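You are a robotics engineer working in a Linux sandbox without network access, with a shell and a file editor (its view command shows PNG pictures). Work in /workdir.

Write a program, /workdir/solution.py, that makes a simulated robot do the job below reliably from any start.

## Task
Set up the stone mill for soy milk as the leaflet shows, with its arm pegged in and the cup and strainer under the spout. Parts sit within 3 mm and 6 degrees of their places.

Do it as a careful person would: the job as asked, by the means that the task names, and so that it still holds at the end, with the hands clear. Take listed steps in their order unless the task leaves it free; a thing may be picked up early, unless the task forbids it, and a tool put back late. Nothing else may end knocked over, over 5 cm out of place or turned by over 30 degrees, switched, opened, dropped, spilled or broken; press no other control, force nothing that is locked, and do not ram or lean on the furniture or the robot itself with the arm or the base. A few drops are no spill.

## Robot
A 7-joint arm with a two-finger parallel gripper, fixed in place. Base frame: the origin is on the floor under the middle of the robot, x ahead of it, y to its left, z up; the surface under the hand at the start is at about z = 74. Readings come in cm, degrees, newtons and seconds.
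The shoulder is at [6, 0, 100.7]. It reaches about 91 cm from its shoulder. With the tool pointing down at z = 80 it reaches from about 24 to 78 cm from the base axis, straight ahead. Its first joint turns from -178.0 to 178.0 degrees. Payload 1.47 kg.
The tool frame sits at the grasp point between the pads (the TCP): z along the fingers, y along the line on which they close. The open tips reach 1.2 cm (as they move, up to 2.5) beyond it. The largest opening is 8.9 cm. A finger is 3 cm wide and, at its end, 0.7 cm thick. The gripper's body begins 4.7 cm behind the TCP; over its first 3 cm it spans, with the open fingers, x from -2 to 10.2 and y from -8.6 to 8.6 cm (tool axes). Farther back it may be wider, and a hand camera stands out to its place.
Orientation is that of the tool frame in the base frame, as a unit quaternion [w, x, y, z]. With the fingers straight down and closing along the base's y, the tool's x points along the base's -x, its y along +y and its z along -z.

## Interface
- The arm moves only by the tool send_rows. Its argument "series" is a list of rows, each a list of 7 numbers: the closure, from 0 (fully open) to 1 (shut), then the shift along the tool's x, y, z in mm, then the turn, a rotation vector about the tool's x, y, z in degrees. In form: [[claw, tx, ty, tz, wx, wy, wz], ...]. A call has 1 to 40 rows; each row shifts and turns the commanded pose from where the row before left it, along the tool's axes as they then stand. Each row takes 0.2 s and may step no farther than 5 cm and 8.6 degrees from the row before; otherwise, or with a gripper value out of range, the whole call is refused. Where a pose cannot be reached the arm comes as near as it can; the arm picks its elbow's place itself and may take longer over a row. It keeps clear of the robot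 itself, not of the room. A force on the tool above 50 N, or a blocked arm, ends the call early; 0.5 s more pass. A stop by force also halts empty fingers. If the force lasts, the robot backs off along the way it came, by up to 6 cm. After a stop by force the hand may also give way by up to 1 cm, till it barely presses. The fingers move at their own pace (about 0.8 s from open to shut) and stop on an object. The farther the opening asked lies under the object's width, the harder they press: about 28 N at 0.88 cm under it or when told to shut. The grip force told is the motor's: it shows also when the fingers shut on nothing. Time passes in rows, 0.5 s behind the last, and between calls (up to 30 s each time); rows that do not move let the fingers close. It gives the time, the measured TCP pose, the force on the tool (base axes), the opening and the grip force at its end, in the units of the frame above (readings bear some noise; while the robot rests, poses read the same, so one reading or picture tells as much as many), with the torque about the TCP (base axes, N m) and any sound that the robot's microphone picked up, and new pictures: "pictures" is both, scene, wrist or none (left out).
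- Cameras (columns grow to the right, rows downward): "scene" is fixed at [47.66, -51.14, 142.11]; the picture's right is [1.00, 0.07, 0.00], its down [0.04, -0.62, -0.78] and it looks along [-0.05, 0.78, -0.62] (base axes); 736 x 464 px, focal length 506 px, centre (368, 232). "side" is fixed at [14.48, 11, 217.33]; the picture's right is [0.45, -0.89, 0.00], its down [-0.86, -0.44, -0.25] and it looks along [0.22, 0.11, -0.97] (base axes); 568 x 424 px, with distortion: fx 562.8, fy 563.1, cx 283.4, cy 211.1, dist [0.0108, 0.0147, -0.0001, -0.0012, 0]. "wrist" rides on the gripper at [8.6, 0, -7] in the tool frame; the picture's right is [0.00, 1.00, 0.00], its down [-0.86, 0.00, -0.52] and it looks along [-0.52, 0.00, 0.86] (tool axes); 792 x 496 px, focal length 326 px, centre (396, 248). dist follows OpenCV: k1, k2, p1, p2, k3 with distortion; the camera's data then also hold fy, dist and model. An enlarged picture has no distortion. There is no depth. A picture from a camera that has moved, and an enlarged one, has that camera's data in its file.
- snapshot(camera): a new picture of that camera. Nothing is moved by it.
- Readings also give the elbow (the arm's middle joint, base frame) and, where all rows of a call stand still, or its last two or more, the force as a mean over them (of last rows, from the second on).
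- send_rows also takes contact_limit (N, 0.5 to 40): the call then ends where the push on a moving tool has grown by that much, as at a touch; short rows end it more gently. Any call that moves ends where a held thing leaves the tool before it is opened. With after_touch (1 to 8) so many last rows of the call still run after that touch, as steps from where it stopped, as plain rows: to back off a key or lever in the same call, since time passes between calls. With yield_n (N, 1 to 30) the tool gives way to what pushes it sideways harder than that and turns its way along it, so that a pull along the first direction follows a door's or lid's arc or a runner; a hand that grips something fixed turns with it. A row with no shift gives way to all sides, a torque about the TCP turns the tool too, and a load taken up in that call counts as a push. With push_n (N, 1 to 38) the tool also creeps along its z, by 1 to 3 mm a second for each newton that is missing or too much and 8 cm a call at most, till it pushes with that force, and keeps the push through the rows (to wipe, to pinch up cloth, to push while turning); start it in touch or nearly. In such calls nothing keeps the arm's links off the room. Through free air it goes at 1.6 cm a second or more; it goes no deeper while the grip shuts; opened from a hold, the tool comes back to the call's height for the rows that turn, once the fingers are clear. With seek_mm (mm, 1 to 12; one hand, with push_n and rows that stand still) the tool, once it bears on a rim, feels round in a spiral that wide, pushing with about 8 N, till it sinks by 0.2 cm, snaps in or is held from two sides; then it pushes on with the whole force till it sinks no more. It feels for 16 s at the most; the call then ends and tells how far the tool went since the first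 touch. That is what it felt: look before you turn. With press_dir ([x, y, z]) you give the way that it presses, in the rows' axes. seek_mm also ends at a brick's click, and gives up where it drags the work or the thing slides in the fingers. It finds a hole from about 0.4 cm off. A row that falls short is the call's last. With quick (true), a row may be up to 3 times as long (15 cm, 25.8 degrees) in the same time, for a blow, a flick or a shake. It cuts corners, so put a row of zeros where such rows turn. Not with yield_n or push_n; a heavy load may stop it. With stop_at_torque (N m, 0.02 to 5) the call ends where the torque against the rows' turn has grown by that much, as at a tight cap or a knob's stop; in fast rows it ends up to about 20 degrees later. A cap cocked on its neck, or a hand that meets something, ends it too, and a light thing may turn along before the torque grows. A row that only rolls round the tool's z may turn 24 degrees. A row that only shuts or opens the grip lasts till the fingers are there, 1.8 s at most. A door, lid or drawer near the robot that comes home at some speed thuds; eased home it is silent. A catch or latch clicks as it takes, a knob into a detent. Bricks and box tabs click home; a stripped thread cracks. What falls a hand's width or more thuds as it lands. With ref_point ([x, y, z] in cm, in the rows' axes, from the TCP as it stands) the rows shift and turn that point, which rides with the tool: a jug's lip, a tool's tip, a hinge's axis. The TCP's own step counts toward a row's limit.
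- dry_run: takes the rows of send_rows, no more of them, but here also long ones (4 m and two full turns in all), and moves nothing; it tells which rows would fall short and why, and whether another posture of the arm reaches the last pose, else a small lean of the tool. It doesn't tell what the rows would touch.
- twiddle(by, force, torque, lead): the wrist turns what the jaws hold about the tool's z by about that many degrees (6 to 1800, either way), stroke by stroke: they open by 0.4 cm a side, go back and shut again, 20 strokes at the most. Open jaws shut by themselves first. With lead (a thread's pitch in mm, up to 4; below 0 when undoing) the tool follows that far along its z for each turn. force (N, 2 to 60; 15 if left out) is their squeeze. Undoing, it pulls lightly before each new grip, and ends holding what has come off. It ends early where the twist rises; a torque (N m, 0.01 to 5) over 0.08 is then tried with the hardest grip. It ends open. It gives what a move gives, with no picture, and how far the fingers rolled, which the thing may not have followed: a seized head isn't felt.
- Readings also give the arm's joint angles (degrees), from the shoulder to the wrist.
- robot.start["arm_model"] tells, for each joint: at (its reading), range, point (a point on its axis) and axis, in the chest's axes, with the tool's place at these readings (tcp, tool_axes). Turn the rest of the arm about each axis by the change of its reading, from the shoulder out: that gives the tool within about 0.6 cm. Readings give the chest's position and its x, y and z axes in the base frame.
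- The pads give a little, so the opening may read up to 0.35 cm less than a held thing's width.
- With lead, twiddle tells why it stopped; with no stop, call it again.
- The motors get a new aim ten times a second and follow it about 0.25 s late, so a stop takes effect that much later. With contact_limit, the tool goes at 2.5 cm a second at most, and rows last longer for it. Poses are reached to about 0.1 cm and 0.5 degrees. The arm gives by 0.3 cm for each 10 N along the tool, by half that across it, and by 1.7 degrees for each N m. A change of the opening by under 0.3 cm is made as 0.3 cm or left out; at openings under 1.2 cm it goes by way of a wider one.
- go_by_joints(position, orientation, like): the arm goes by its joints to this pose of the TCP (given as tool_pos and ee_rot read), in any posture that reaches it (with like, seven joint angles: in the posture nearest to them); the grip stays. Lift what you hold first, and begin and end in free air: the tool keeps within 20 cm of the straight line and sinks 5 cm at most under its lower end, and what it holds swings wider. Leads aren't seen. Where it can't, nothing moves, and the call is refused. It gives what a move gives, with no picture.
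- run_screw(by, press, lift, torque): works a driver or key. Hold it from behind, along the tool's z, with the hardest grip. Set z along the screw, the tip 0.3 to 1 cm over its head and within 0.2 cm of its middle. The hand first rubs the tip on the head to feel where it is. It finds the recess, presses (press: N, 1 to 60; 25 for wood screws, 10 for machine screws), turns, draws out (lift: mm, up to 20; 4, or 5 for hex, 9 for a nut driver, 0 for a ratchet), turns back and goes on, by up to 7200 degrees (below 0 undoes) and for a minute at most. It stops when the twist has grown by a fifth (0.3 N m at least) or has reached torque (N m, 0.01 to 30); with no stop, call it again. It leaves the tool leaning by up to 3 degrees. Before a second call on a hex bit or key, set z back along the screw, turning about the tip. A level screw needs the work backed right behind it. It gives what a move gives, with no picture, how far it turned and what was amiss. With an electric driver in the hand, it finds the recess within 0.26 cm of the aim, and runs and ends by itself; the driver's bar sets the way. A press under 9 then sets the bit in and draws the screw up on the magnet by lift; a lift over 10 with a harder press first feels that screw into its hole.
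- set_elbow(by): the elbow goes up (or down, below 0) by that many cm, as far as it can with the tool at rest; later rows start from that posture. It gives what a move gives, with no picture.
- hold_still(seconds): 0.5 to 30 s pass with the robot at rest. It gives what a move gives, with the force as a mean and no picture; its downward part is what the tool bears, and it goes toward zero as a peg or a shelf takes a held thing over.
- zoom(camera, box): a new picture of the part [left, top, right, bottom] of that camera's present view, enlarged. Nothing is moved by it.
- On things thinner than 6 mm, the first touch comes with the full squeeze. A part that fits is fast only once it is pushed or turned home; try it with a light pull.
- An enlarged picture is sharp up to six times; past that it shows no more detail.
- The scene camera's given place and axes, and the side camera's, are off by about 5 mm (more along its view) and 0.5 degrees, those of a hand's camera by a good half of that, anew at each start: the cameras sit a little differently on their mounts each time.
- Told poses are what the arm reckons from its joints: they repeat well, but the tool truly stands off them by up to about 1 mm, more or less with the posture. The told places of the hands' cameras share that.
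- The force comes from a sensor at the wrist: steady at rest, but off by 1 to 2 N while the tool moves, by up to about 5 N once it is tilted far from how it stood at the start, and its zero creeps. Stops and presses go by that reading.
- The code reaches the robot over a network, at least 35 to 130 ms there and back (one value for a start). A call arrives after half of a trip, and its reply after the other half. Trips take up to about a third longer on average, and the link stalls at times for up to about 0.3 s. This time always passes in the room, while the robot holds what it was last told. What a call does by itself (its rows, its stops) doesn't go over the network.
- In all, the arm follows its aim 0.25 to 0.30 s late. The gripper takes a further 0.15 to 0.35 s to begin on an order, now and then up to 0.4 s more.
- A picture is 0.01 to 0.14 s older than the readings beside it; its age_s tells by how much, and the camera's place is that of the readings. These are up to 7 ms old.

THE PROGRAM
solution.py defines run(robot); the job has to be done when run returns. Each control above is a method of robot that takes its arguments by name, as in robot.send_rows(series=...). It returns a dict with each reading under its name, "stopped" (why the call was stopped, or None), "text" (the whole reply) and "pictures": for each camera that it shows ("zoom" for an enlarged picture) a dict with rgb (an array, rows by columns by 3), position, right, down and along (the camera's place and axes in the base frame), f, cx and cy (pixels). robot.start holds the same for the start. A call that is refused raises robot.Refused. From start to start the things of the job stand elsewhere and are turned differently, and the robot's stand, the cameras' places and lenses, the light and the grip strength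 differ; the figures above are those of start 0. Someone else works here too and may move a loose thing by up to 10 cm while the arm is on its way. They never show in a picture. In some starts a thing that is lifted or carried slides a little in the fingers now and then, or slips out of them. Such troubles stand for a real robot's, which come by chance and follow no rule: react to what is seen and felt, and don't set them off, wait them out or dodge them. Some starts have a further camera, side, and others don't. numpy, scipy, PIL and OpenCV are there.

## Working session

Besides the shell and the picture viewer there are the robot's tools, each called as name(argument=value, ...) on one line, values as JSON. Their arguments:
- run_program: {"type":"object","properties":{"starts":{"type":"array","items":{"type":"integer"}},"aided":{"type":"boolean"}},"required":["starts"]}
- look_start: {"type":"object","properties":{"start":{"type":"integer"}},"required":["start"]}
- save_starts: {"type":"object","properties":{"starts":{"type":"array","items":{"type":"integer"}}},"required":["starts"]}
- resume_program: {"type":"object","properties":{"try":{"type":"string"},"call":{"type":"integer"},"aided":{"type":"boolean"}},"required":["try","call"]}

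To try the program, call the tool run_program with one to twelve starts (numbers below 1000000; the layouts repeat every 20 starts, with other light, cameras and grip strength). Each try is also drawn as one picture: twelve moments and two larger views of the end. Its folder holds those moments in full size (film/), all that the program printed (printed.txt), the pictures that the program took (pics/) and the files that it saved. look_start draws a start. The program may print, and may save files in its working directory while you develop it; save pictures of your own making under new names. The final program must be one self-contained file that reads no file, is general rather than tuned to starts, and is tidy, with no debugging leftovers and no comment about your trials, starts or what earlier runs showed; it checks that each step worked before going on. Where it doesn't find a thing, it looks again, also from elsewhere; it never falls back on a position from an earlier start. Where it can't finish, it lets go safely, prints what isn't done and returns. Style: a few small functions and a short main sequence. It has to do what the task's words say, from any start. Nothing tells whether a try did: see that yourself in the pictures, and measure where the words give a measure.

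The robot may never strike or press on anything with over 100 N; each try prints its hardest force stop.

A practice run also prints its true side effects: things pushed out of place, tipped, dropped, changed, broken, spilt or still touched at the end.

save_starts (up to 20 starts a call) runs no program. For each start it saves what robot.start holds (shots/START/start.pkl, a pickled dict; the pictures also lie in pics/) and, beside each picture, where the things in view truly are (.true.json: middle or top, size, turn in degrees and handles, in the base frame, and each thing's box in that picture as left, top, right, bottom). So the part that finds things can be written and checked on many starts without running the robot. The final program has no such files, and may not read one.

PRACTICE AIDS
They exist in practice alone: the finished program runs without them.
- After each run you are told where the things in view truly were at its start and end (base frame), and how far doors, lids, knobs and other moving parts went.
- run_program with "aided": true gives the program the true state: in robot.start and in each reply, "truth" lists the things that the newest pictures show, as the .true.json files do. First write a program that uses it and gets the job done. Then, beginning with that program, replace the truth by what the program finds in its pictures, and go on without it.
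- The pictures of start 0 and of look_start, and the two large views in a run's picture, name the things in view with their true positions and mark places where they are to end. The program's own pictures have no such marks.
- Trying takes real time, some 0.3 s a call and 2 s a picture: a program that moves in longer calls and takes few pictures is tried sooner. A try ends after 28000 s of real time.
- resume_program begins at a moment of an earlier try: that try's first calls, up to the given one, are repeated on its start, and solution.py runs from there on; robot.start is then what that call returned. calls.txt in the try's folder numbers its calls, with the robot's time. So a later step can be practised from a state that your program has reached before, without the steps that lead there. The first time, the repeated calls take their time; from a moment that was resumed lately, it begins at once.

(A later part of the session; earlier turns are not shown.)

View /workdir/runs/002_start0/pics/001_zoom.png

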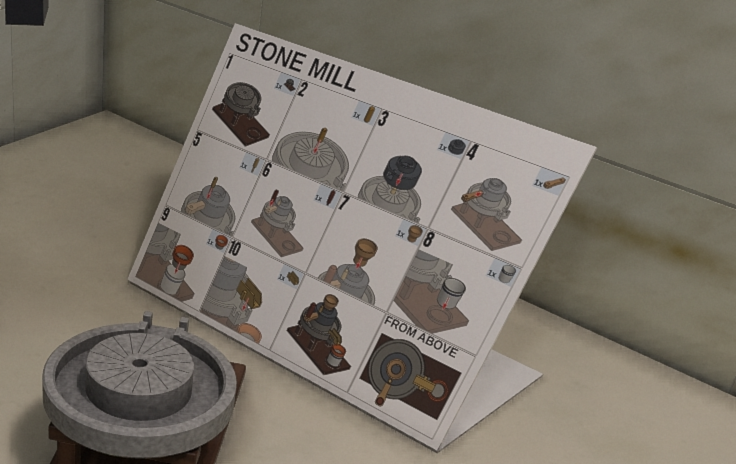

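View /workdir/runs/002_start0/pics/002_zoom.png

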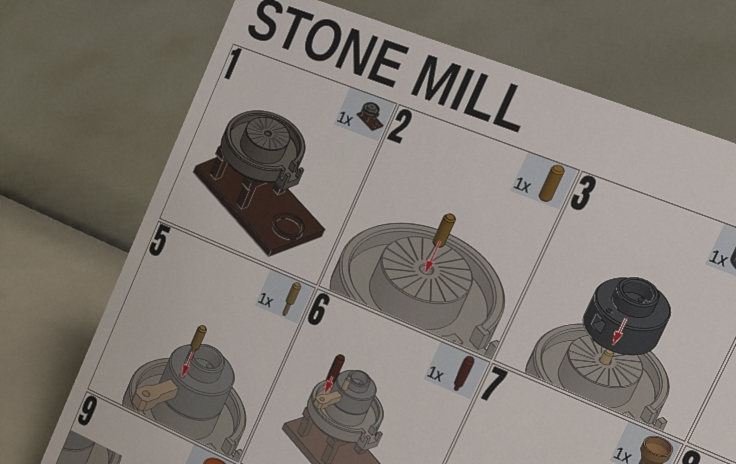

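View /workdir/runs/002_start0/pics/006_zoom.png

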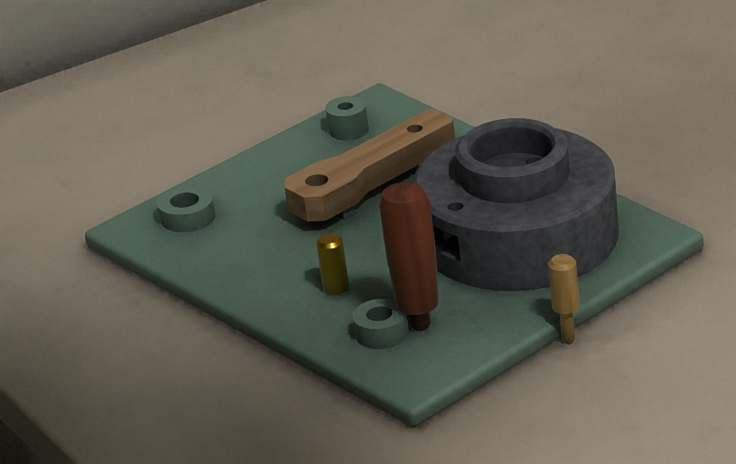

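View /workdir/runs/002_start0/pics/007_zoom.png

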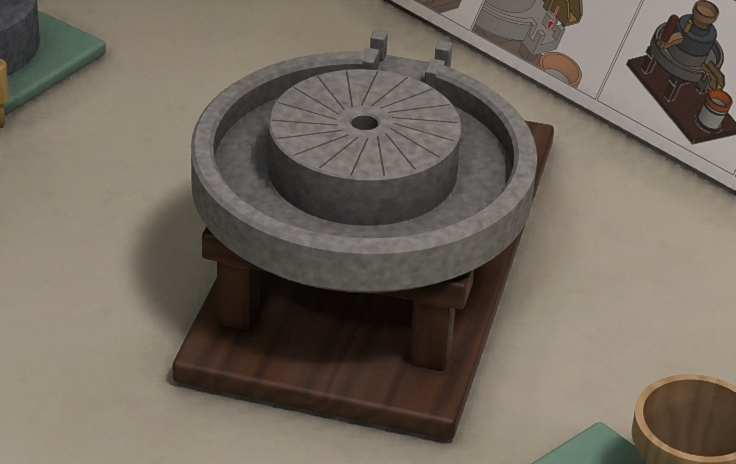

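View /workdir/runs/002_start0/pics/008_zoom.png

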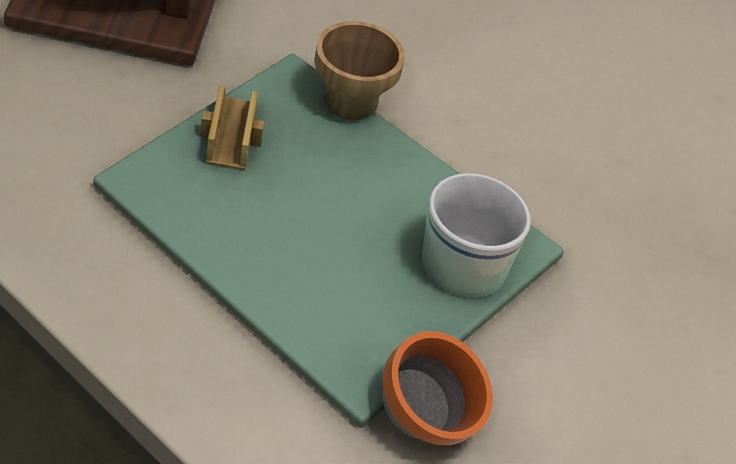

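View /workdir/runs/002_start0/film.png

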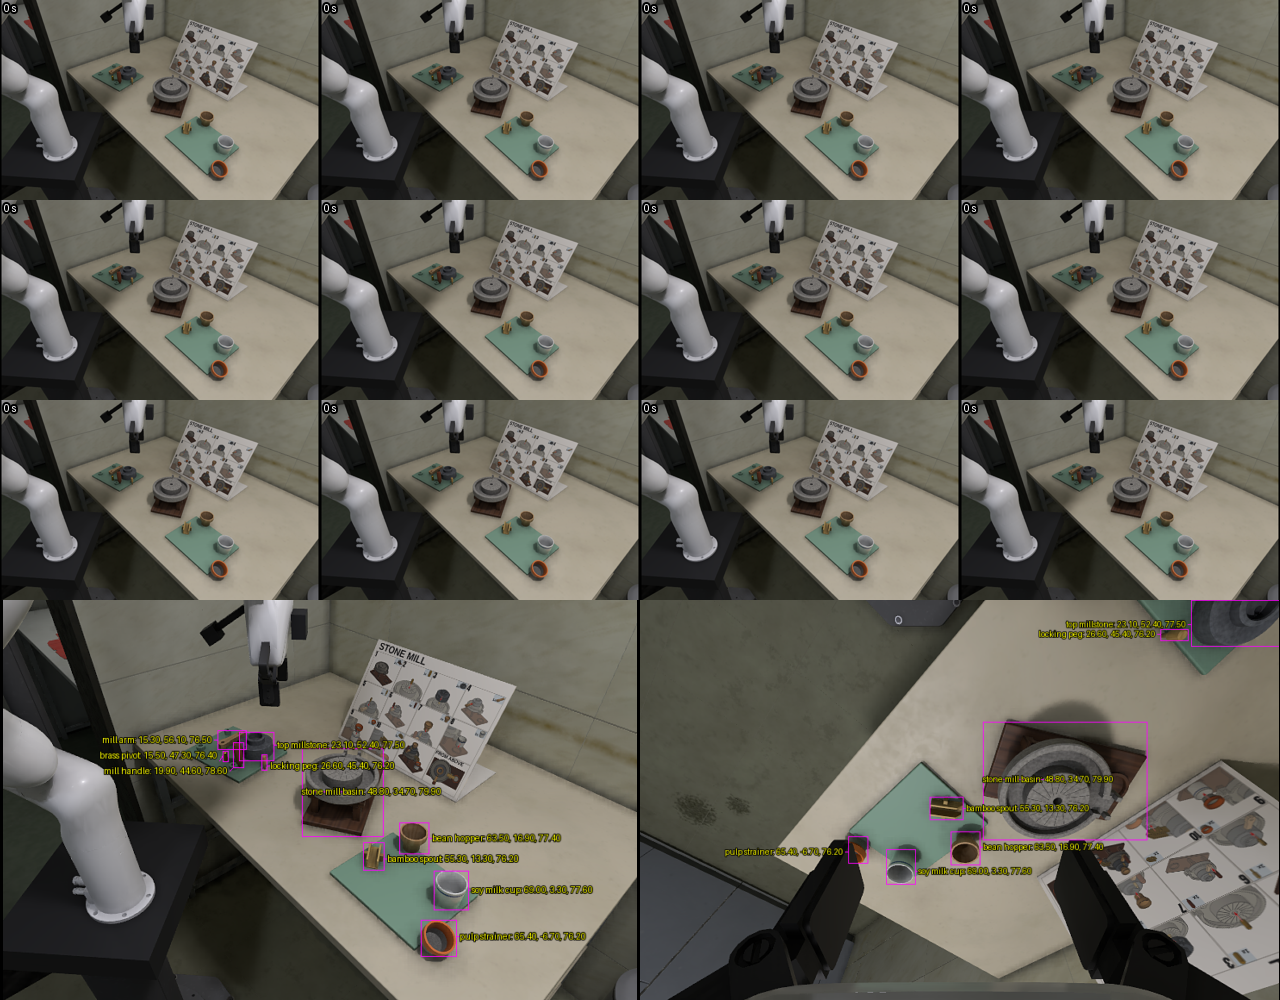

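```bash
cd /workdir; cat > summ.py <<'E'
import pickle, json, glob, numpy as np
from PIL import Image
ims=[];ws=[]
for i in range(20):
    s=pickle.load(open(f'shots/{i}/start.pkl','rb'))
    T={}
    for f in glob.glob(f'shots/{i}/pics/*.true.json'):
        for t in json.load(open(f))['things']: T[t['name']]=t
    print(i,s['tool_pos'],s['ee_rot'],s['chest position'],s['joint angles'],{k:(v['rgb'].shape[:2],round(v['f']),np.round(v['position']).tolist()) for k,v in s['pictures'].items()})
    for n,t in T.items(): print('    ',n,t['centre'],t['size'],t['yaw'],t['tilt'],t['foot_top_z'])
    ims.append(Image.fromarray(s['pictures']['scene']['rgb']).resize((640,404)))
    ws.append(Image.fromarray(s['pictures']['wrist']['rgb']).resize((640,404)))
for nm,L in (('scene',ims),('wrist',ws)):
  for k in range(0,20,9):
    M=Image.new('RGB',(1920,1212))
    for j,im in enumerate(L[k:k+9]): M.paste(im,((j%3)*640,(j//3)*404))
    M.save(f'/tmp/{nm}{k}.png')
E
python3 summ.py
```

```text
0 [35.82, 15.81, 111.97] [0.001, -0.001, 1.0, 0.0] [-0.01, 0.0, 100.69] [64.9, -30.3, -26.0, 116.5, -12.8, 91.1, -138.3] {'scene': ((464, 736), 506, [48.0, -51.0, 142.0]), 'wrist': ((496, 792), 326, [27.0, 16.0, 119.0]), 'side': ((424, 568), 563, [14.0, 11.0, 217.0])}
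     stone mill basin [48.8, 34.7, 79.9] [26.3, 17.0, 11.8] 77.0 0 [74.0, 85.8]
     brass pivot [15.5, 47.3, 76.4] [1.2, 1.2, 2.8] 47.0 0 [75.0, 77.8]
     top millstone [23.1, 52.4, 77.5] [9.4, 9.4, 5.1] -125.0 0 [75.0, 80.1]
     mill arm [15.3, 56.1, 76.5] [9.6, 2.6, 1.3] -125.0 0 [75.8, 77.1]
     locking peg [26.6, 45.4, 76.2] [1.2, 1.2, 4.5] 72.0 0 [74.0, 78.5]
     mill handle [19.9, 44.6, 78.6] [2.2, 2.2, 7.3] -15.0 0 [75.0, 82.3]
     bean hopper [63.5, 16.9, 77.4] [5.8, 5.8, 4.9] 120.0 0 [75.0, 79.9]
     soy milk cup [69.0, 3.3, 77.6] [5.8, 5.8, 5.2] 62.0 0 [75.0, 80.2]
     pulp strainer [65.4, -6.7, 76.2] [5.8, 5.8, 3.4] -173.0 20 [73.3, 79.2]
     bamboo spout [55.3, 13.3, 76.2] [6.2, 4.1, 2.5] 80.0 0 [75.0, 77.5]
1 [39.09, 2.72, 109.36] [0.0, 0.0, 1.0, 0.0] [0.0, 0.01, 100.69] [75.0, -47.5, -43.6, 120.3, -30.8, 97.0, -141.9] {'scene': ((464, 736), 637, [18.0, -85.0, 198.0]), 'wrist': ((496, 792), 326, [30.0, 3.0, 116.0]), 'side': ((424, 568), 563, [14.0, -5.0, 184.0])}
     stone mill basin [43.9, -13.3, 79.9] [26.3, 17.0, 11.8] -153.0 0 [74.0, 85.8]
     brass pivot [49.4, 28.4, 75.4] [1.2, 1.2, 2.8] 37.0 0 [74.0, 76.8]
     top millstone [47.3, 13.4, 77.3] [9.4, 9.4, 5.1] 156.0 10 [73.8, 80.8]
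     mill arm [38.7, 27.5, 75.7] [9.6, 2.6, 1.3] 50.0 0 [75.0, 76.3]
     locking peg [30.8, 8.0, 76.2] [1.2, 1.2, 4.5] 31.0 0 [74.0, 78.5]
     mill handle [29.2, 16.6, 78.6] [2.2, 2.2, 7.3] 48.0 0 [75.0, 82.3]
     bean hopper [52.4, -33.7, 76.3] [5.8, 5.8, 4.9] 140.0 72 [72.2, 80.4]
     soy milk cup [47.1, -48.5, 77.6] [5.8, 5.8, 5.2] 7.0 0 [75.0, 80.2]
     pulp strainer [33.3, -52.0, 76.7] [5.8, 5.8, 3.4] 162.0 0 [75.0, 78.4]
     bamboo spout [34.4, -35.3, 76.2] [6.2, 4.1, 2.5] -143.0 0 [75.0, 77.5]
     green draining board [37.3, 18.7, 75.2] [23.0, 19.0, 2.4] -103.0 0 [74.0, 76.4]
2 [38.34, 25.95, 106.97] [0.0, -0.001, 1.0, 0.0] [0.01, 0.01, 100.7] [42.3, -12.6, -3.1, 113.3, -0.7, 79.2, -140.7] {'scene': ((464, 736), 637, [30.0, -32.0, 158.0]), 'wrist': ((496, 792), 326, [30.0, 26.0, 114.0]), 'side': ((424, 568), 528, [21.0, 26.0, 186.0])}
     stone mill basin [44.7, 32.1, 79.9] [26.3, 17.0, 11.8] 63.0 0 [74.0, 85.8]
     brass pivot [28.1, 63.5, 74.6] [1.2, 1.2, 2.8] 50.0 90 [73.8, 75.3]
     top millstone [30.3, 49.9, 77.5] [9.4, 9.4, 5.1] -141.0 0 [75.0, 80.1]
     mill arm [17.7, 47.2, 75.7] [9.6, 2.6, 1.3] -103.0 0 [75.0, 76.3]
     locking peg [19.1, 63.0, 76.2] [1.2, 1.2, 4.5] -8.0 0 [74.0, 78.5]
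     mill handle [31.8, 61.8, 75.4] [2.2, 2.2, 7.3] 130.0 76 [73.3, 77.6]
     bean hopper [59.2, 18.0, 77.4] [5.8, 5.8, 4.9] 84.0 0 [75.0, 79.9]
     soy milk cup [75.1, 10.4, 77.6] [5.8, 5.8, 5.2] -83.0 0 [75.0, 80.2]
     pulp strainer [61.6, 1.5, 76.7] [5.8, 5.8, 3.4] 59.0 0 [75.0, 78.4]
     bamboo spout [55.7, 9.4, 76.2] [6.2, 4.1, 2.5] -6.0 0 [75.0, 77.5]
     green draining board [24.4, 51.6, 75.2] [23.0, 19.0, 2.4] -51.0 0 [74.0, 76.4]
3 [40.68, 34.62, 104.19] [0.0, 0.0, 1.0, 0.0] [-0.03, 0.0, 100.7] [43.4, 2.0, 1.6, 102.2, -0.1, 75.7, -135.0] {'scene': ((464, 736), 468, [2.0, -71.0, 141.0]), 'wrist': ((496, 792), 326, [32.0, 35.0, 111.0]), 'side': ((424, 568), 389, [30.0, -17.0, 184.0])}
     stone mill basin [40.3, -1.1, 79.9] [26.3, 17.0, 11.8] -162.0 0 [74.0, 85.8]
     brass pivot [32.2, 29.9, 76.4] [1.2, 1.2, 2.8] 18.0 0 [75.0, 77.8]
     top millstone [48.7, 19.3, 77.5] [9.4, 9.4, 5.1] -175.0 12 [73.9, 81.0]
     mill arm [49.3, 28.1, 75.5] [9.6, 2.6, 1.3] -5.0 10 [74.0, 77.0]
     locking peg [48.9, 33.1, 76.2] [1.2, 1.2, 4.5] 91.0 0 [74.0, 78.5]
     mill handle [34.2, 36.6, 78.6] [2.2, 2.2, 7.3] 57.0 0 [75.0, 82.3]
     bean hopper [42.2, -25.9, 77.4] [5.8, 5.8, 4.9] 110.0 0 [75.0, 79.9]
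     soy milk cup [49.8, -42.1, 77.2] [5.8, 5.8, 5.2] 81.0 20 [73.6, 80.8]
     pulp strainer [29.4, -40.8, 76.7] [5.8, 5.8, 3.4] 137.0 0 [75.0, 78.4]
     bamboo spout [30.2, -22.9, 76.2] [6.2, 4.1, 2.5] 59.0 0 [75.0, 77.5]
     green draining board [38.7, 25.4, 75.2] [23.0, 19.0, 2.4] -92.0 0 [74.0, 76.4]
4 [45.15, -18.46, 103.19] [0.0, 0.0, 1.0, 0.002] [0.0, -0.01, 100.7] [-52.6, -9.7, 25.2, 115.7, 4.4, 73.3, 151.0] {'scene': ((464, 736), 482, [18.0, 60.0, 164.0]), 'wrist': ((496, 792), 326, [37.0, -18.0, 110.0]), 'side': ((424, 568), 563, [65.0, -3.0, 219.0])}
     stone mill basin [54.6, 4.5, 79.9] [26.3, 17.0, 11.8] -101.0 0 [74.0, 85.8]
     brass pivot [40.8, 47.7, 76.4] [1.2, 1.2, 2.8] -24.0 0 [75.0, 77.8]
     top millstone [53.1, 30.7, 77.5] [9.4, 9.4, 5.1] -96.0 0 [75.0, 80.1]
     mill arm [39.6, 38.9, 76.3] [9.6, 2.6, 1.3] -107.0 11 [74.9, 77.6]
     locking peg [35.1, 31.0, 75.6] [1.2, 1.2, 4.5] -169.0 90 [74.8, 76.4]
     mill handle [43.5, 27.6, 78.6] [2.2, 2.2, 7.3] 119.0 0 [75.0, 82.3]
     bean hopper [50.5, -19.7, 77.4] [5.8, 5.8, 4.9] -49.0 0 [75.0, 79.9]
     soy milk cup [52.7, -32.0, 77.6] [5.8, 5.8, 5.2] -40.0 0 [75.0, 80.2]
     pulp strainer [38.5, -34.3, 76.7] [5.8, 5.8, 3.4] -159.0 0 [75.0, 78.4]
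     bamboo spout [35.3, -19.0, 76.2] [6.2, 4.1, 2.5] 52.0 0 [75.0, 77.5]
     green draining board [44.3, -25.5, 74.5] [23.0, 19.0, 1.0] -85.0 0 [74.0, 75.0]
5 [42.37, 16.45, 103.83] [0.0, -0.001, 1.0, 0.0] [0.0, -0.01, 100.69] [85.3, -26.7, -50.2, 120.4, -20.7, 78.2, -137.4] {'scene': ((464, 736), 566, [91.0, 33.0, 167.0]), 'wrist': ((496, 792), 326, [34.0, 17.0, 111.0]), 'side': ((424, 568), 563, [-6.0, 2.0, 217.0])}
     stone mill basin [52.2, -7.3, 79.9] [26.3, 17.0, 11.8] 3.0 0 [74.0, 85.8]
     brass pivot [44.4, 18.0, 76.4] [1.2, 1.2, 2.8] -50.0 0 [75.0, 77.8]
     top millstone [54.3, 13.5, 77.3] [9.4, 9.4, 5.1] -24.0 10 [73.8, 80.8]
     mill arm [46.6, 29.2, 76.1] [9.6, 2.6, 1.3] -134.0 7 [74.9, 77.3]
     locking peg [35.2, 30.9, 74.6] [1.2, 1.2, 4.5] -25.0 90 [73.8, 75.4]
     mill handle [43.1, 13.4, 78.6] [2.2, 2.2, 7.3] 139.0 0 [75.0, 82.3]
     bean hopper [55.3, -35.5, 76.3] [5.8, 5.8, 4.9] -103.0 72 [71.7, 81.0]
     soy milk cup [51.4, -49.7, 77.6] [5.8, 5.8, 5.2] 103.0 0 [75.0, 80.2]
     pulp strainer [33.5, -44.4, 76.3] [5.8, 5.8, 3.4] 113.0 22 [73.4, 79.2]
     bamboo spout [37.2, -31.8, 76.2] [6.2, 4.1, 2.5] 127.0 0 [75.0, 77.5]
     green draining board [44.6, 21.6, 75.2] [23.0, 19.0, 2.4] -101.0 0 [74.0, 76.4]
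6 [30.95, 41.67, 106.69] [0.001, 0.0, 1.0, 0.001] [-0.0, 0.01, 100.68] [58.2, 1.2, 0.9, 99.2, 0.0, 79.5, -120.8] {'scene': ((464, 736), 491, [-44.0, 50.0, 149.0]), 'wrist': ((496, 792), 326, [22.0, 42.0, 114.0]), 'side': ((424, 568), 561, [53.0, 50.0, 187.0])}
     stone mill basin [42.8, 38.9, 79.9] [26.3, 17.0, 11.8] -148.0 0 [74.0, 85.8]
     brass pivot [10.4, 56.4, 76.4] [1.2, 1.2, 2.8] 20.0 0 [75.0, 77.8]
     top millstone [19.8, 57.4, 77.5] [9.4, 9.4, 5.1] -132.0 0 [75.0, 80.1]
     mill arm [8.6, 64.5, 75.7] [9.6, 2.6, 1.3] -155.0 0 [75.0, 76.3]
     locking peg [23.5, 51.2, 76.2] [1.2, 1.2, 4.5] -158.0 0 [74.0, 78.5]
     mill handle [-2.7, 64.5, 75.1] [2.2, 2.2, 7.3] -139.0 90 [73.7, 76.5]
     bean hopper [54.8, 23.7, 77.4] [5.8, 5.8, 4.9] 109.0 0 [75.0, 79.9]
     soy milk cup [61.8, 11.3, 77.6] [5.8, 5.8, 5.2] -112.0 0 [75.0, 80.2]
     pulp strainer [52.4, 4.4, 76.7] [5.8, 5.8, 3.4] -20.0 0 [75.0, 78.4]
     bamboo spout [44.4, 13.0, 76.2] [6.2, 4.1, 2.5] 77.0 0 [75.0, 77.5]
     green draining board [13.7, 58.1, 75.2] [23.0, 19.0, 2.4] -42.0 0 [74.0, 76.4]
     stone mill leaflet [54.1, 68.1, 87.3] [42.0, 19.3, 26.5] -37.0 0 [74.0, 100.5]
7 [34.42, 30.93, 110.73] [0.001, 0.0, 1.0, 0.001] [0.02, -0.0, 100.7] [45.0, -11.0, 2.2, 105.7, 0.4, 85.2, -132.9] {'scene': ((464, 736), 624, [88.0, -24.0, 192.0]), 'wrist': ((496, 792), 326, [26.0, 31.0, 118.0]), 'side': ((424, 568), 520, [40.0, 22.0, 184.0])}
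     stone mill basin [43.3, 43.1, 79.9] [26.3, 17.0, 11.8] 35.0 0 [74.0, 85.8]
     brass pivot [12.2, 67.3, 76.4] [1.2, 1.2, 2.8] 34.0 0 [75.0, 77.8]
     top millstone [34.8, 61.7, 77.3] [9.4, 9.4, 5.1] -169.0 10 [73.8, 80.8]
     mill arm [16.0, 60.0, 75.7] [9.6, 2.6, 1.3] 44.0 0 [75.0, 76.3]
     locking peg [27.9, 67.3, 76.2] [1.2, 1.2, 4.5] 47.0 0 [74.0, 78.5]
     mill handle [10.2, 71.0, 77.6] [2.2, 2.2, 7.3] 66.0 0 [74.0, 81.3]
     bean hopper [57.6, 32.4, 77.4] [5.8, 5.8, 4.9] -173.0 0 [75.0, 79.9]
     soy milk cup [74.8, 19.2, 77.2] [5.8, 5.8, 5.2] 138.0 18 [73.8, 80.6]
     pulp strainer [63.7, 10.1, 76.7] [5.8, 5.8, 3.4] 94.0 0 [75.0, 78.4]
     bamboo spout [55.2, 15.3, 76.2] [6.2, 4.1, 2.5] 154.0 0 [75.0, 77.5]
8 [41.42, -20.61, 107.48] [0.0, 0.0, 1.0, 0.0] [-0.0, 0.01, 100.69] [-39.5, -13.6, 8.2, 113.3, 1.9, 80.1, 148.1] {'scene': ((464, 736), 637, [-10.0, 86.0, 172.0]), 'wrist': ((496, 792), 326, [33.0, -21.0, 114.0]), 'side': ((424, 568), 563, [13.0, -1.0, 219.0])}
     stone mill basin [44.9, -3.1, 79.9] [26.3, 17.0, 11.8] -175.0 0 [74.0, 85.8]
     brass pivot [51.0, 28.7, 76.4] [1.2, 1.2, 2.8] 88.0 0 [75.0, 77.8]
     top millstone [46.3, 20.8, 77.5] [9.4, 9.4, 5.1] -91.0 0 [75.0, 80.1]
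     mill arm [40.4, 30.5, 75.7] [9.6, 2.6, 1.3] 8.0 0 [75.0, 76.3]
     locking peg [39.5, 18.0, 74.6] [1.2, 1.2, 4.5] 98.0 90 [73.7, 75.5]
     mill handle [40.0, 41.5, 78.6] [2.2, 2.2, 7.3] -127.0 0 [75.0, 82.3]
     bean hopper [53.5, -19.0, 77.4] [5.8, 5.8, 4.9] -68.0 0 [75.0, 79.9]
     soy milk cup [53.7, -40.4, 77.3] [5.8, 5.8, 5.2] 107.0 24 [73.5, 81.1]
     pulp strainer [37.9, -36.5, 76.7] [5.8, 5.8, 3.4] 172.0 0 [75.0, 78.4]
     bamboo spout [36.1, -19.7, 76.2] [6.2, 4.1, 2.5] -45.0 0 [75.0, 77.5]
     green draining board [44.8, -28.1, 74.5] [23.0, 19.0, 1.0] -88.0 0 [74.0, 75.0]
9 [40.35, 27.63, 106.84] [0.0, 0.0, 1.0, 0.0] [-0.0, 0.02, 100.7] [39.2, -7.5, -0.4, 108.5, -0.1, 79.0, -141.1] {'scene': ((464, 736), 637, [-27.0, 35.0, 199.0]), 'wrist': ((496, 792), 326, [32.0, 28.0, 114.0]), 'side': ((424, 568), 502, [30.0, 17.0, 185.0])}
     stone mill basin [53.0, 37.9, 79.9] [26.3, 17.0, 11.8] 27.0 0 [74.0, 85.8]
     brass pivot [8.3, 53.6, 75.4] [1.2, 1.2, 2.8] 28.0 0 [74.0, 76.8]
     top millstone [29.2, 42.9, 77.5] [9.4, 9.4, 5.1] -70.0 0 [75.0, 80.1]
     mill arm [15.8, 47.4, 75.7] [9.6, 2.6, 1.3] -6.0 0 [75.0, 76.3]
     locking peg [18.7, 63.2, 75.6] [1.2, 1.2, 4.5] -33.0 90 [74.8, 76.4]
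     mill handle [22.8, 61.1, 78.6] [2.2, 2.2, 7.3] -33.0 0 [75.0, 82.3]
     bean hopper [62.7, 21.4, 77.4] [5.8, 5.8, 4.9] 57.0 0 [75.0, 79.9]
     soy milk cup [73.2, 13.4, 77.6] [5.8, 5.8, 5.2] 116.0 0 [75.0, 80.2]
     pulp strainer [62.1, 5.5, 76.7] [5.8, 5.8, 3.4] 28.0 0 [75.0, 78.4]
     bamboo spout [71.3, 0.0, 75.9] [6.2, 4.1, 2.5] -134.0 22 [73.9, 77.9]
     green draining board [23.2, 52.6, 75.2] [23.0, 19.0, 2.4] -47.0 0 [74.0, 76.4]
10 [38.46, 11.3, 107.82] [0.0, 0.0, 1.0, 0.0] [0.0, 0.0, 100.69] [82.2, -41.2, -43.1, 122.0, -26.7, 90.5, -133.2] {'scene': ((464, 736), 527, [-11.0, 56.0, 166.0]), 'wrist': ((496, 792), 326, [30.0, 11.0, 115.0]), 'side': ((424, 568), 475, [33.0, 15.0, 182.0])}
     stone mill basin [49.6, 48.3, 79.9] [26.3, 17.0, 11.8] 28.0 0 [74.0, 85.8]
     brass pivot [13.2, 57.0, 76.4] [1.2, 1.2, 2.8] -84.0 0 [75.0, 77.8]
     top millstone [30.8, 63.9, 77.5] [9.4, 9.4, 5.1] -134.0 0 [75.0, 80.1]
     mill arm [15.7, 60.9, 76.2] [9.6, 2.6, 1.3] -31.0 6 [75.0, 77.4]
     locking peg [20.1, 74.9, 75.6] [1.2, 1.2, 4.5] -30.0 90 [74.8, 76.4]
     mill handle [29.2, 74.1, 75.1] [2.2, 2.2, 7.3] -36.0 90 [73.8, 76.4]
     bean hopper [56.1, 28.6, 76.4] [5.8, 5.8, 4.9] -27.0 72 [71.9, 80.9]
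     soy milk cup [68.6, 20.4, 77.6] [5.8, 5.8, 5.2] 124.0 0 [75.0, 80.2]
     pulp strainer [67.5, 10.2, 76.7] [5.8, 5.8, 3.4] -37.0 0 [75.0, 78.4]
     bamboo spout [59.7, 13.1, 76.2] [6.2, 4.1, 2.5] 21.0 0 [75.0, 77.5]
     green draining board [66.0, 17.3, 74.5] [23.0, 19.0, 1.0] -37.0 0 [74.0, 75.0]
11 [47.23, 24.89, 111.78] [0.0, 0.001, 1.0, 0.0] [-0.01, -0.02, 100.71] [23.0, 1.6, 8.3, 90.3, -0.2, 88.1, -148.6] {'scene': ((464, 736), 596, [28.0, -50.0, 146.0]), 'wrist': ((496, 792), 326, [39.0, 25.0, 119.0]), 'side': ((424, 568), 368, [5.0, 41.0, 187.0])}
     stone mill basin [40.9, 35.2, 79.9] [26.3, 17.0, 11.8] -115.0 0 [74.0, 85.8]
     brass pivot [12.1, 57.1, 76.4] [1.2, 1.2, 2.8] 58.0 0 [75.0, 77.8]
     top millstone [28.8, 50.8, 77.5] [9.4, 9.4, 5.1] 146.0 0 [75.0, 80.1]
     mill arm [20.7, 60.3, 76.1] [9.6, 2.6, 1.3] 5.0 28 [74.8, 77.5]
     locking peg [5.6, 54.6, 75.6] [1.2, 1.2, 4.5] 123.0 90 [74.8, 76.4]
     mill handle [19.6, 40.2, 78.6] [2.2, 2.2, 7.3] -129.0 0 [75.0, 82.3]
     bean hopper [57.0, 19.4, 77.4] [5.8, 5.8, 4.9] -106.0 0 [75.0, 79.9]
     soy milk cup [64.5, 5.3, 77.6] [5.8, 5.8, 5.2] -47.0 0 [75.0, 80.2]
     pulp strainer [58.6, -1.0, 76.7] [5.8, 5.8, 3.4] 83.0 0 [75.0, 78.4]
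     bamboo spout [51.2, 12.5, 76.2] [6.2, 4.1, 2.5] -48.0 0 [75.0, 77.5]
     green draining board [58.8, 11.2, 74.5] [23.0, 19.0, 1.0] -48.0 0 [74.0, 75.0]
12 [39.71, 2.66, 111.82] [0.0, 0.0, 1.0, 0.0] [-0.0, -0.0, 100.7] [78.8, -46.8, -44.2, 114.6, -31.1, 101.0, -141.4] {'scene': ((464, 736), 461, [-32.0, 44.0, 170.0]), 'wrist': ((496, 792), 326, [31.0, 3.0, 119.0]), 'side': ((424, 568), 501, [32.0, 5.0, 186.0])}
     stone mill basin [34.7, 35.9, 79.9] [26.3, 17.0, 11.8] -79.0 0 [74.0, 85.8]
     brass pivot [7.3, 50.2, 76.4] [1.2, 1.2, 2.8] -72.0 0 [75.0, 77.8]
     top millstone [17.9, 55.8, 77.5] [9.4, 9.4, 5.1] -132.0 0 [75.0, 80.1]
     mill arm [-6.3, 63.5, 74.7] [9.6, 2.6, 1.3] 77.0 0 [74.0, 75.3]
     locking peg [5.9, 54.9, 75.6] [1.2, 1.2, 4.5] 164.0 90 [74.8, 76.4]
     mill handle [19.9, 42.1, 75.1] [2.2, 2.2, 7.3] 56.0 90 [73.7, 76.4]
     bean hopper [52.6, 19.9, 77.4] [5.8, 5.8, 4.9] -46.0 0 [75.0, 79.9]
     soy milk cup [65.9, 18.9, 77.2] [5.8, 5.8, 5.2] 18.0 18 [73.5, 80.9]
     pulp strainer [60.1, 6.8, 76.7] [5.8, 5.8, 3.4] -14.0 0 [75.0, 78.4]
     bamboo spout [50.9, 7.5, 76.2] [6.2, 4.1, 2.5] -133.0 0 [75.0, 77.5]
     green draining board [55.9, 12.3, 74.5] [23.0, 19.0, 1.0] -36.0 0 [74.0, 75.0]
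13 [41.57, 19.93, 103.57] [0.0, 0.0, 1.0, 0.0] [-0.01, 0.01, 100.7] [67.1, -16.9, -33.2, 120.0, -9.5, 74.5, -142.4] {'scene': ((464, 736), 556, [-32.0, 38.0, 152.0]), 'wrist': ((496, 792), 326, [33.0, 20.0, 111.0]), 'side': ((424, 568), 563, [24.0, 2.0, 217.0])}
     stone mill basin [44.5, 44.5, 79.9] [26.3, 17.0, 11.8] 25.0 0 [74.0, 85.8]
     brass pivot [9.8, 54.6, 76.4] [1.2, 1.2, 2.8] 34.0 0 [75.0, 77.8]
     top millstone [24.9, 56.1, 77.5] [9.4, 9.4, 5.1] -142.0 0 [75.0, 80.1]
     mill arm [12.1, 66.3, 75.7] [9.6, 2.6, 1.3] -71.0 0 [75.0, 76.3]
     locking peg [20.5, 69.9, 75.6] [1.2, 1.2, 4.5] 82.0 90 [74.8, 76.4]
     mill handle [15.8, 58.1, 78.6] [2.2, 2.2, 7.3] 41.0 0 [75.0, 82.3]
     bean hopper [66.3, 23.3, 77.4] [5.8, 5.8, 4.9] 180.0 0 [75.0, 79.9]
     soy milk cup [76.6, 16.4, 77.2] [5.8, 5.8, 5.2] -82.0 19 [73.4, 81.0]
     pulp strainer [58.9, 6.5, 76.7] [5.8, 5.8, 3.4] 70.0 0 [75.0, 78.4]
     bamboo spout [57.3, 26.8, 76.2] [6.2, 4.1, 2.5] -139.0 0 [75.0, 77.5]
     green draining board [62.1, 15.8, 74.5] [23.0, 19.0, 1.0] -48.0 0 [74.0, 75.0]
14 [43.92, -14.55, 105.96] [0.0, -0.001, 1.0, 0.0] [0.0, 0.01, 100.7] [-45.7, -15.4, 21.5, 116.5, 5.7, 78.0, 153.9] {'scene': ((464, 736), 637, [-34.0, 80.0, 172.0]), 'wrist': ((496, 792), 326, [35.0, -15.0, 113.0]), 'side': ((424, 568), 563, [-0.0, -12.0, 218.0])}
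     stone mill basin [49.5, 3.4, 79.9] [26.3, 17.0, 11.8] 20.0 0 [74.0, 85.8]
     brass pivot [32.2, 40.4, 76.4] [1.2, 1.2, 2.8] 126.0 0 [75.0, 77.8]
     top millstone [48.9, 26.4, 77.5] [9.4, 9.4, 5.1] 13.0 0 [75.0, 80.1]
     mill arm [31.8, 33.9, 75.7] [9.6, 2.6, 1.3] 33.0 0 [75.0, 76.3]
     locking peg [37.8, 46.1, 75.6] [1.2, 1.2, 4.5] -131.0 90 [74.8, 76.4]
     mill handle [27.1, 26.5, 75.1] [2.2, 2.2, 7.3] 84.0 90 [73.6, 76.6]
     bean hopper [45.2, -18.3, 77.4] [5.8, 5.8, 4.9] -173.0 0 [75.0, 79.9]
     soy milk cup [45.9, -28.3, 77.6] [5.8, 5.8, 5.2] -111.0 0 [75.0, 80.2]
     pulp strainer [32.1, -35.4, 76.7] [5.8, 5.8, 3.4] -116.0 0 [75.0, 78.4]
     bamboo spout [34.5, -17.8, 76.2] [6.2, 4.1, 2.5] 28.0 0 [75.0, 77.5]
     green draining board [39.9, -26.0, 74.5] [23.0, 19.0, 1.0] -84.0 0 [74.0, 75.0]
15 [39.3, 20.47, 105.36] [0.0, 0.0, 1.0, 0.0] [-0.01, -0.01, 100.72] [56.2, -18.6, -21.0, 120.2, -6.7, 77.3, -142.3] {'scene': ((464, 736), 540, [-4.0, -56.0, 142.0]), 'wrist': ((496, 792), 326, [31.0, 21.0, 112.0]), 'side': ((424, 568), 563, [5.0, -16.0, 214.0])}
     stone mill basin [51.1, 6.9, 79.9] [26.3, 17.0, 11.8] 15.0 0 [74.0, 85.8]
     brass pivot [33.2, 34.2, 74.6] [1.2, 1.2, 2.8] 94.0 90 [73.7, 75.4]
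     top millstone [49.3, 33.0, 77.5] [9.4, 9.4, 5.1] 153.0 0 [75.0, 80.1]
     mill arm [52.4, 48.0, 74.7] [9.6, 2.6, 1.3] 125.0 0 [74.0, 75.3]
     locking peg [35.6, 46.7, 75.6] [1.2, 1.2, 4.5] 75.0 90 [74.8, 76.4]
     mill handle [37.9, 29.4, 78.6] [2.2, 2.2, 7.3] -158.0 0 [75.0, 82.3]
     bean hopper [49.5, -13.5, 77.4] [5.8, 5.8, 4.9] -114.0 0 [75.0, 79.9]
     soy milk cup [48.9, -24.7, 77.6] [5.8, 5.8, 5.2] 167.0 0 [75.0, 80.2]
     pulp strainer [38.7, -31.8, 76.7] [5.8, 5.8, 3.4] -114.0 0 [75.0, 78.4]
     bamboo spout [36.6, -13.6, 76.2] [6.2, 4.1, 2.5] 142.0 0 [75.0, 77.5]
     green draining board [43.6, 37.7, 75.2] [23.0, 19.0, 2.4] -68.0 0 [74.0, 76.4]
16 [32.67, 14.38, 112.47] [0.0, 0.001, 1.0, 0.0] [0.01, -0.0, 100.73] [65.4, -36.9, -23.7, 120.0, -14.0, 94.4, -135.0] {'scene': ((464, 736), 460, [70.0, -24.0, 161.0]), 'wrist': ((496, 792), 326, [24.0, 15.0, 119.0]), 'side': ((424, 568), 563, [17.0, -6.0, 210.0])}
     stone mill basin [52.9, 37.8, 79.9] [26.3, 17.0, 11.8] -54.0 0 [74.0, 85.8]
     brass pivot [28.7, 45.9, 76.4] [1.2, 1.2, 2.8] -178.0 0 [75.0, 77.8]
     top millstone [36.4, 53.6, 77.5] [9.4, 9.4, 5.1] 28.0 0 [75.0, 80.1]
     mill arm [19.1, 47.3, 75.7] [9.6, 2.6, 1.3] 138.0 0 [75.0, 76.3]
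     locking peg [17.8, 58.3, 75.6] [1.2, 1.2, 4.5] 79.0 90 [74.8, 76.4]
     mill handle [27.3, 61.4, 78.6] [2.2, 2.2, 7.3] -80.0 0 [75.0, 82.3]
     bean hopper [69.3, 21.1, 77.4] [5.8, 5.8, 4.9] -3.0 0 [75.0, 79.9]
     soy milk cup [77.8, 12.2, 77.6] [5.8, 5.8, 5.2] -31.0 0 [75.0, 80.2]
     pulp strainer [70.1, 2.2, 76.7] [5.8, 5.8, 3.4] -48.0 0 [75.0, 78.4]
     bamboo spout [60.1, 9.1, 76.2] [6.2, 4.1, 2.5] -100.0 0 [75.0, 77.5]
17 [39.05, 24.78, 107.3] [0.0, 0.0, 1.0, 0.0] [0.0, 0.02, 100.69] [44.3, -12.9, -6.5, 113.0, -1.5, 79.8, -141.8] {'scene': ((464, 736), 530, [-34.0, 47.0, 143.0]), 'wrist': ((496, 792), 326, [30.0, 25.0, 114.0]), 'side': ((424, 568), 462, [34.0, 18.0, 186.0])}
     stone mill basin [52.8, 39.6, 79.9] [26.3, 17.0, 11.8] -104.0 0 [74.0, 85.8]
     brass pivot [19.9, 59.5, 76.4] [1.2, 1.2, 2.8] -133.0 0 [75.0, 77.8]
     top millstone [29.6, 60.9, 77.5] [9.4, 9.4, 5.1] -135.0 0 [75.0, 80.1]
     mill arm [21.2, 66.8, 76.2] [9.6, 2.6, 1.3] 45.0 28 [75.0, 77.4]
     locking peg [14.9, 60.7, 75.6] [1.2, 1.2, 4.5] 0.0 90 [74.8, 76.4]
     mill handle [24.5, 49.6, 78.6] [2.2, 2.2, 7.3] 125.0 0 [75.0, 82.3]
     bean hopper [72.1, 19.8, 77.4] [5.8, 5.8, 4.9] -16.0 0 [75.0, 79.9]
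     soy milk cup [82.1, 17.5, 77.2] [5.8, 5.8, 5.2] -146.0 20 [73.7, 80.8]
     pulp strainer [65.5, 7.4, 76.7] [5.8, 5.8, 3.4] 32.0 0 [75.0, 78.4]
     bamboo spout [60.6, 17.4, 76.2] [6.2, 4.1, 2.5] -47.0 0 [75.0, 77.5]
     green draining board [68.2, 16.3, 74.5] [23.0, 19.0, 1.0] -47.0 0 [74.0, 75.0]
18 [34.9, 39.66, 103.41] [0.001, 0.0, 1.0, 0.001] [-0.01, -0.01, 100.71] [52.5, 2.2, 1.4, 103.3, -0.1, 74.4, -126.1] {'scene': ((464, 736), 565, [37.0, -43.0, 145.0]), 'wrist': ((496, 792), 326, [26.0, 40.0, 110.0]), 'side': ((424, 568), 563, [15.0, 0.0, 215.0])}
     stone mill basin [44.8, 36.3, 79.9] [26.3, 17.0, 11.8] -153.0 0 [74.0, 85.8]
     brass pivot [12.3, 58.1, 76.4] [1.2, 1.2, 2.8] 138.0 0 [75.0, 77.8]
     top millstone [28.6, 56.3, 77.5] [9.4, 9.4, 5.1] -51.0 0 [75.0, 80.1]
     mill arm [21.8, 72.0, 74.7] [9.6, 2.6, 1.3] -36.0 180 [74.0, 75.3]
     locking peg [15.4, 52.5, 75.6] [1.2, 1.2, 4.5] -130.0 90 [74.8, 76.4]
     mill handle [31.4, 48.2, 75.1] [2.2, 2.2, 7.3] -116.0 90 [73.5, 76.7]
     bean hopper [58.1, 20.5, 77.4] [5.8, 5.8, 4.9] -21.0 0 [75.0, 79.9]
     soy milk cup [69.9, 9.0, 77.6] [5.8, 5.8, 5.2] 32.0 0 [75.0, 80.2]
     pulp strainer [59.0, 3.9, 76.7] [5.8, 5.8, 3.4] 168.0 0 [75.0, 78.4]
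     bamboo spout [50.8, 16.9, 76.2] [6.2, 4.1, 2.5] 121.0 0 [75.0, 77.5]
     green draining board [18.2, 56.4, 75.2] [23.0, 19.0, 2.4] -41.0 0 [74.0, 76.4]
19 [44.55, 29.55, 104.89] [0.001, 0.0, 1.0, 0.002] [0.01, -0.01, 100.7] [35.0, 1.1, 2.4, 102.3, 0.1, 76.5, -142.6] {'scene': ((464, 736), 506, [-23.0, 54.0, 156.0]), 'wrist': ((496, 792), 326, [36.0, 30.0, 112.0]), 'side': ((424, 568), 563, [11.0, 12.0, 215.0])}
     stone mill basin [44.8, 39.8, 79.9] [26.3, 17.0, 11.8] -165.0 0 [74.0, 85.8]
     brass pivot [14.7, 66.4, 76.4] [1.2, 1.2, 2.8] 95.0 0 [75.0, 77.8]
     top millstone [21.2, 50.9, 77.5] [9.4, 9.4, 5.1] -139.0 0 [75.0, 80.1]
     mill arm [11.7, 46.2, 75.7] [9.6, 2.6, 1.3] 174.0 0 [75.0, 76.3]
     locking peg [20.5, 63.8, 74.6] [1.2, 1.2, 4.5] -141.0 90 [73.7, 75.5]
     mill handle [27.6, 46.5, 77.6] [2.2, 2.2, 7.3] -160.0 0 [74.0, 81.3]
     bean hopper [59.5, 16.5, 77.4] [5.8, 5.8, 4.9] -59.0 0 [75.0, 79.9]
     soy milk cup [61.1, -1.7, 77.6] [5.8, 5.8, 5.2] 89.0 0 [75.0, 80.2]
     pulp strainer [53.8, 4.0, 76.7] [5.8, 5.8, 3.4] 43.0 0 [75.0, 78.4]
     bamboo spout [50.1, 16.0, 76.2] [6.2, 4.1, 2.5] -103.0 0 [75.0, 77.5]
     green draining board [58.5, 8.8, 74.5] [23.0, 19.0, 1.0] -59.0 0 [74.0, 75.0]
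     stone mill leaflet [61.7, 61.9, 87.3] [42.0, 19.3, 26.5] -46.0 0 [74.0, 100.5]
```

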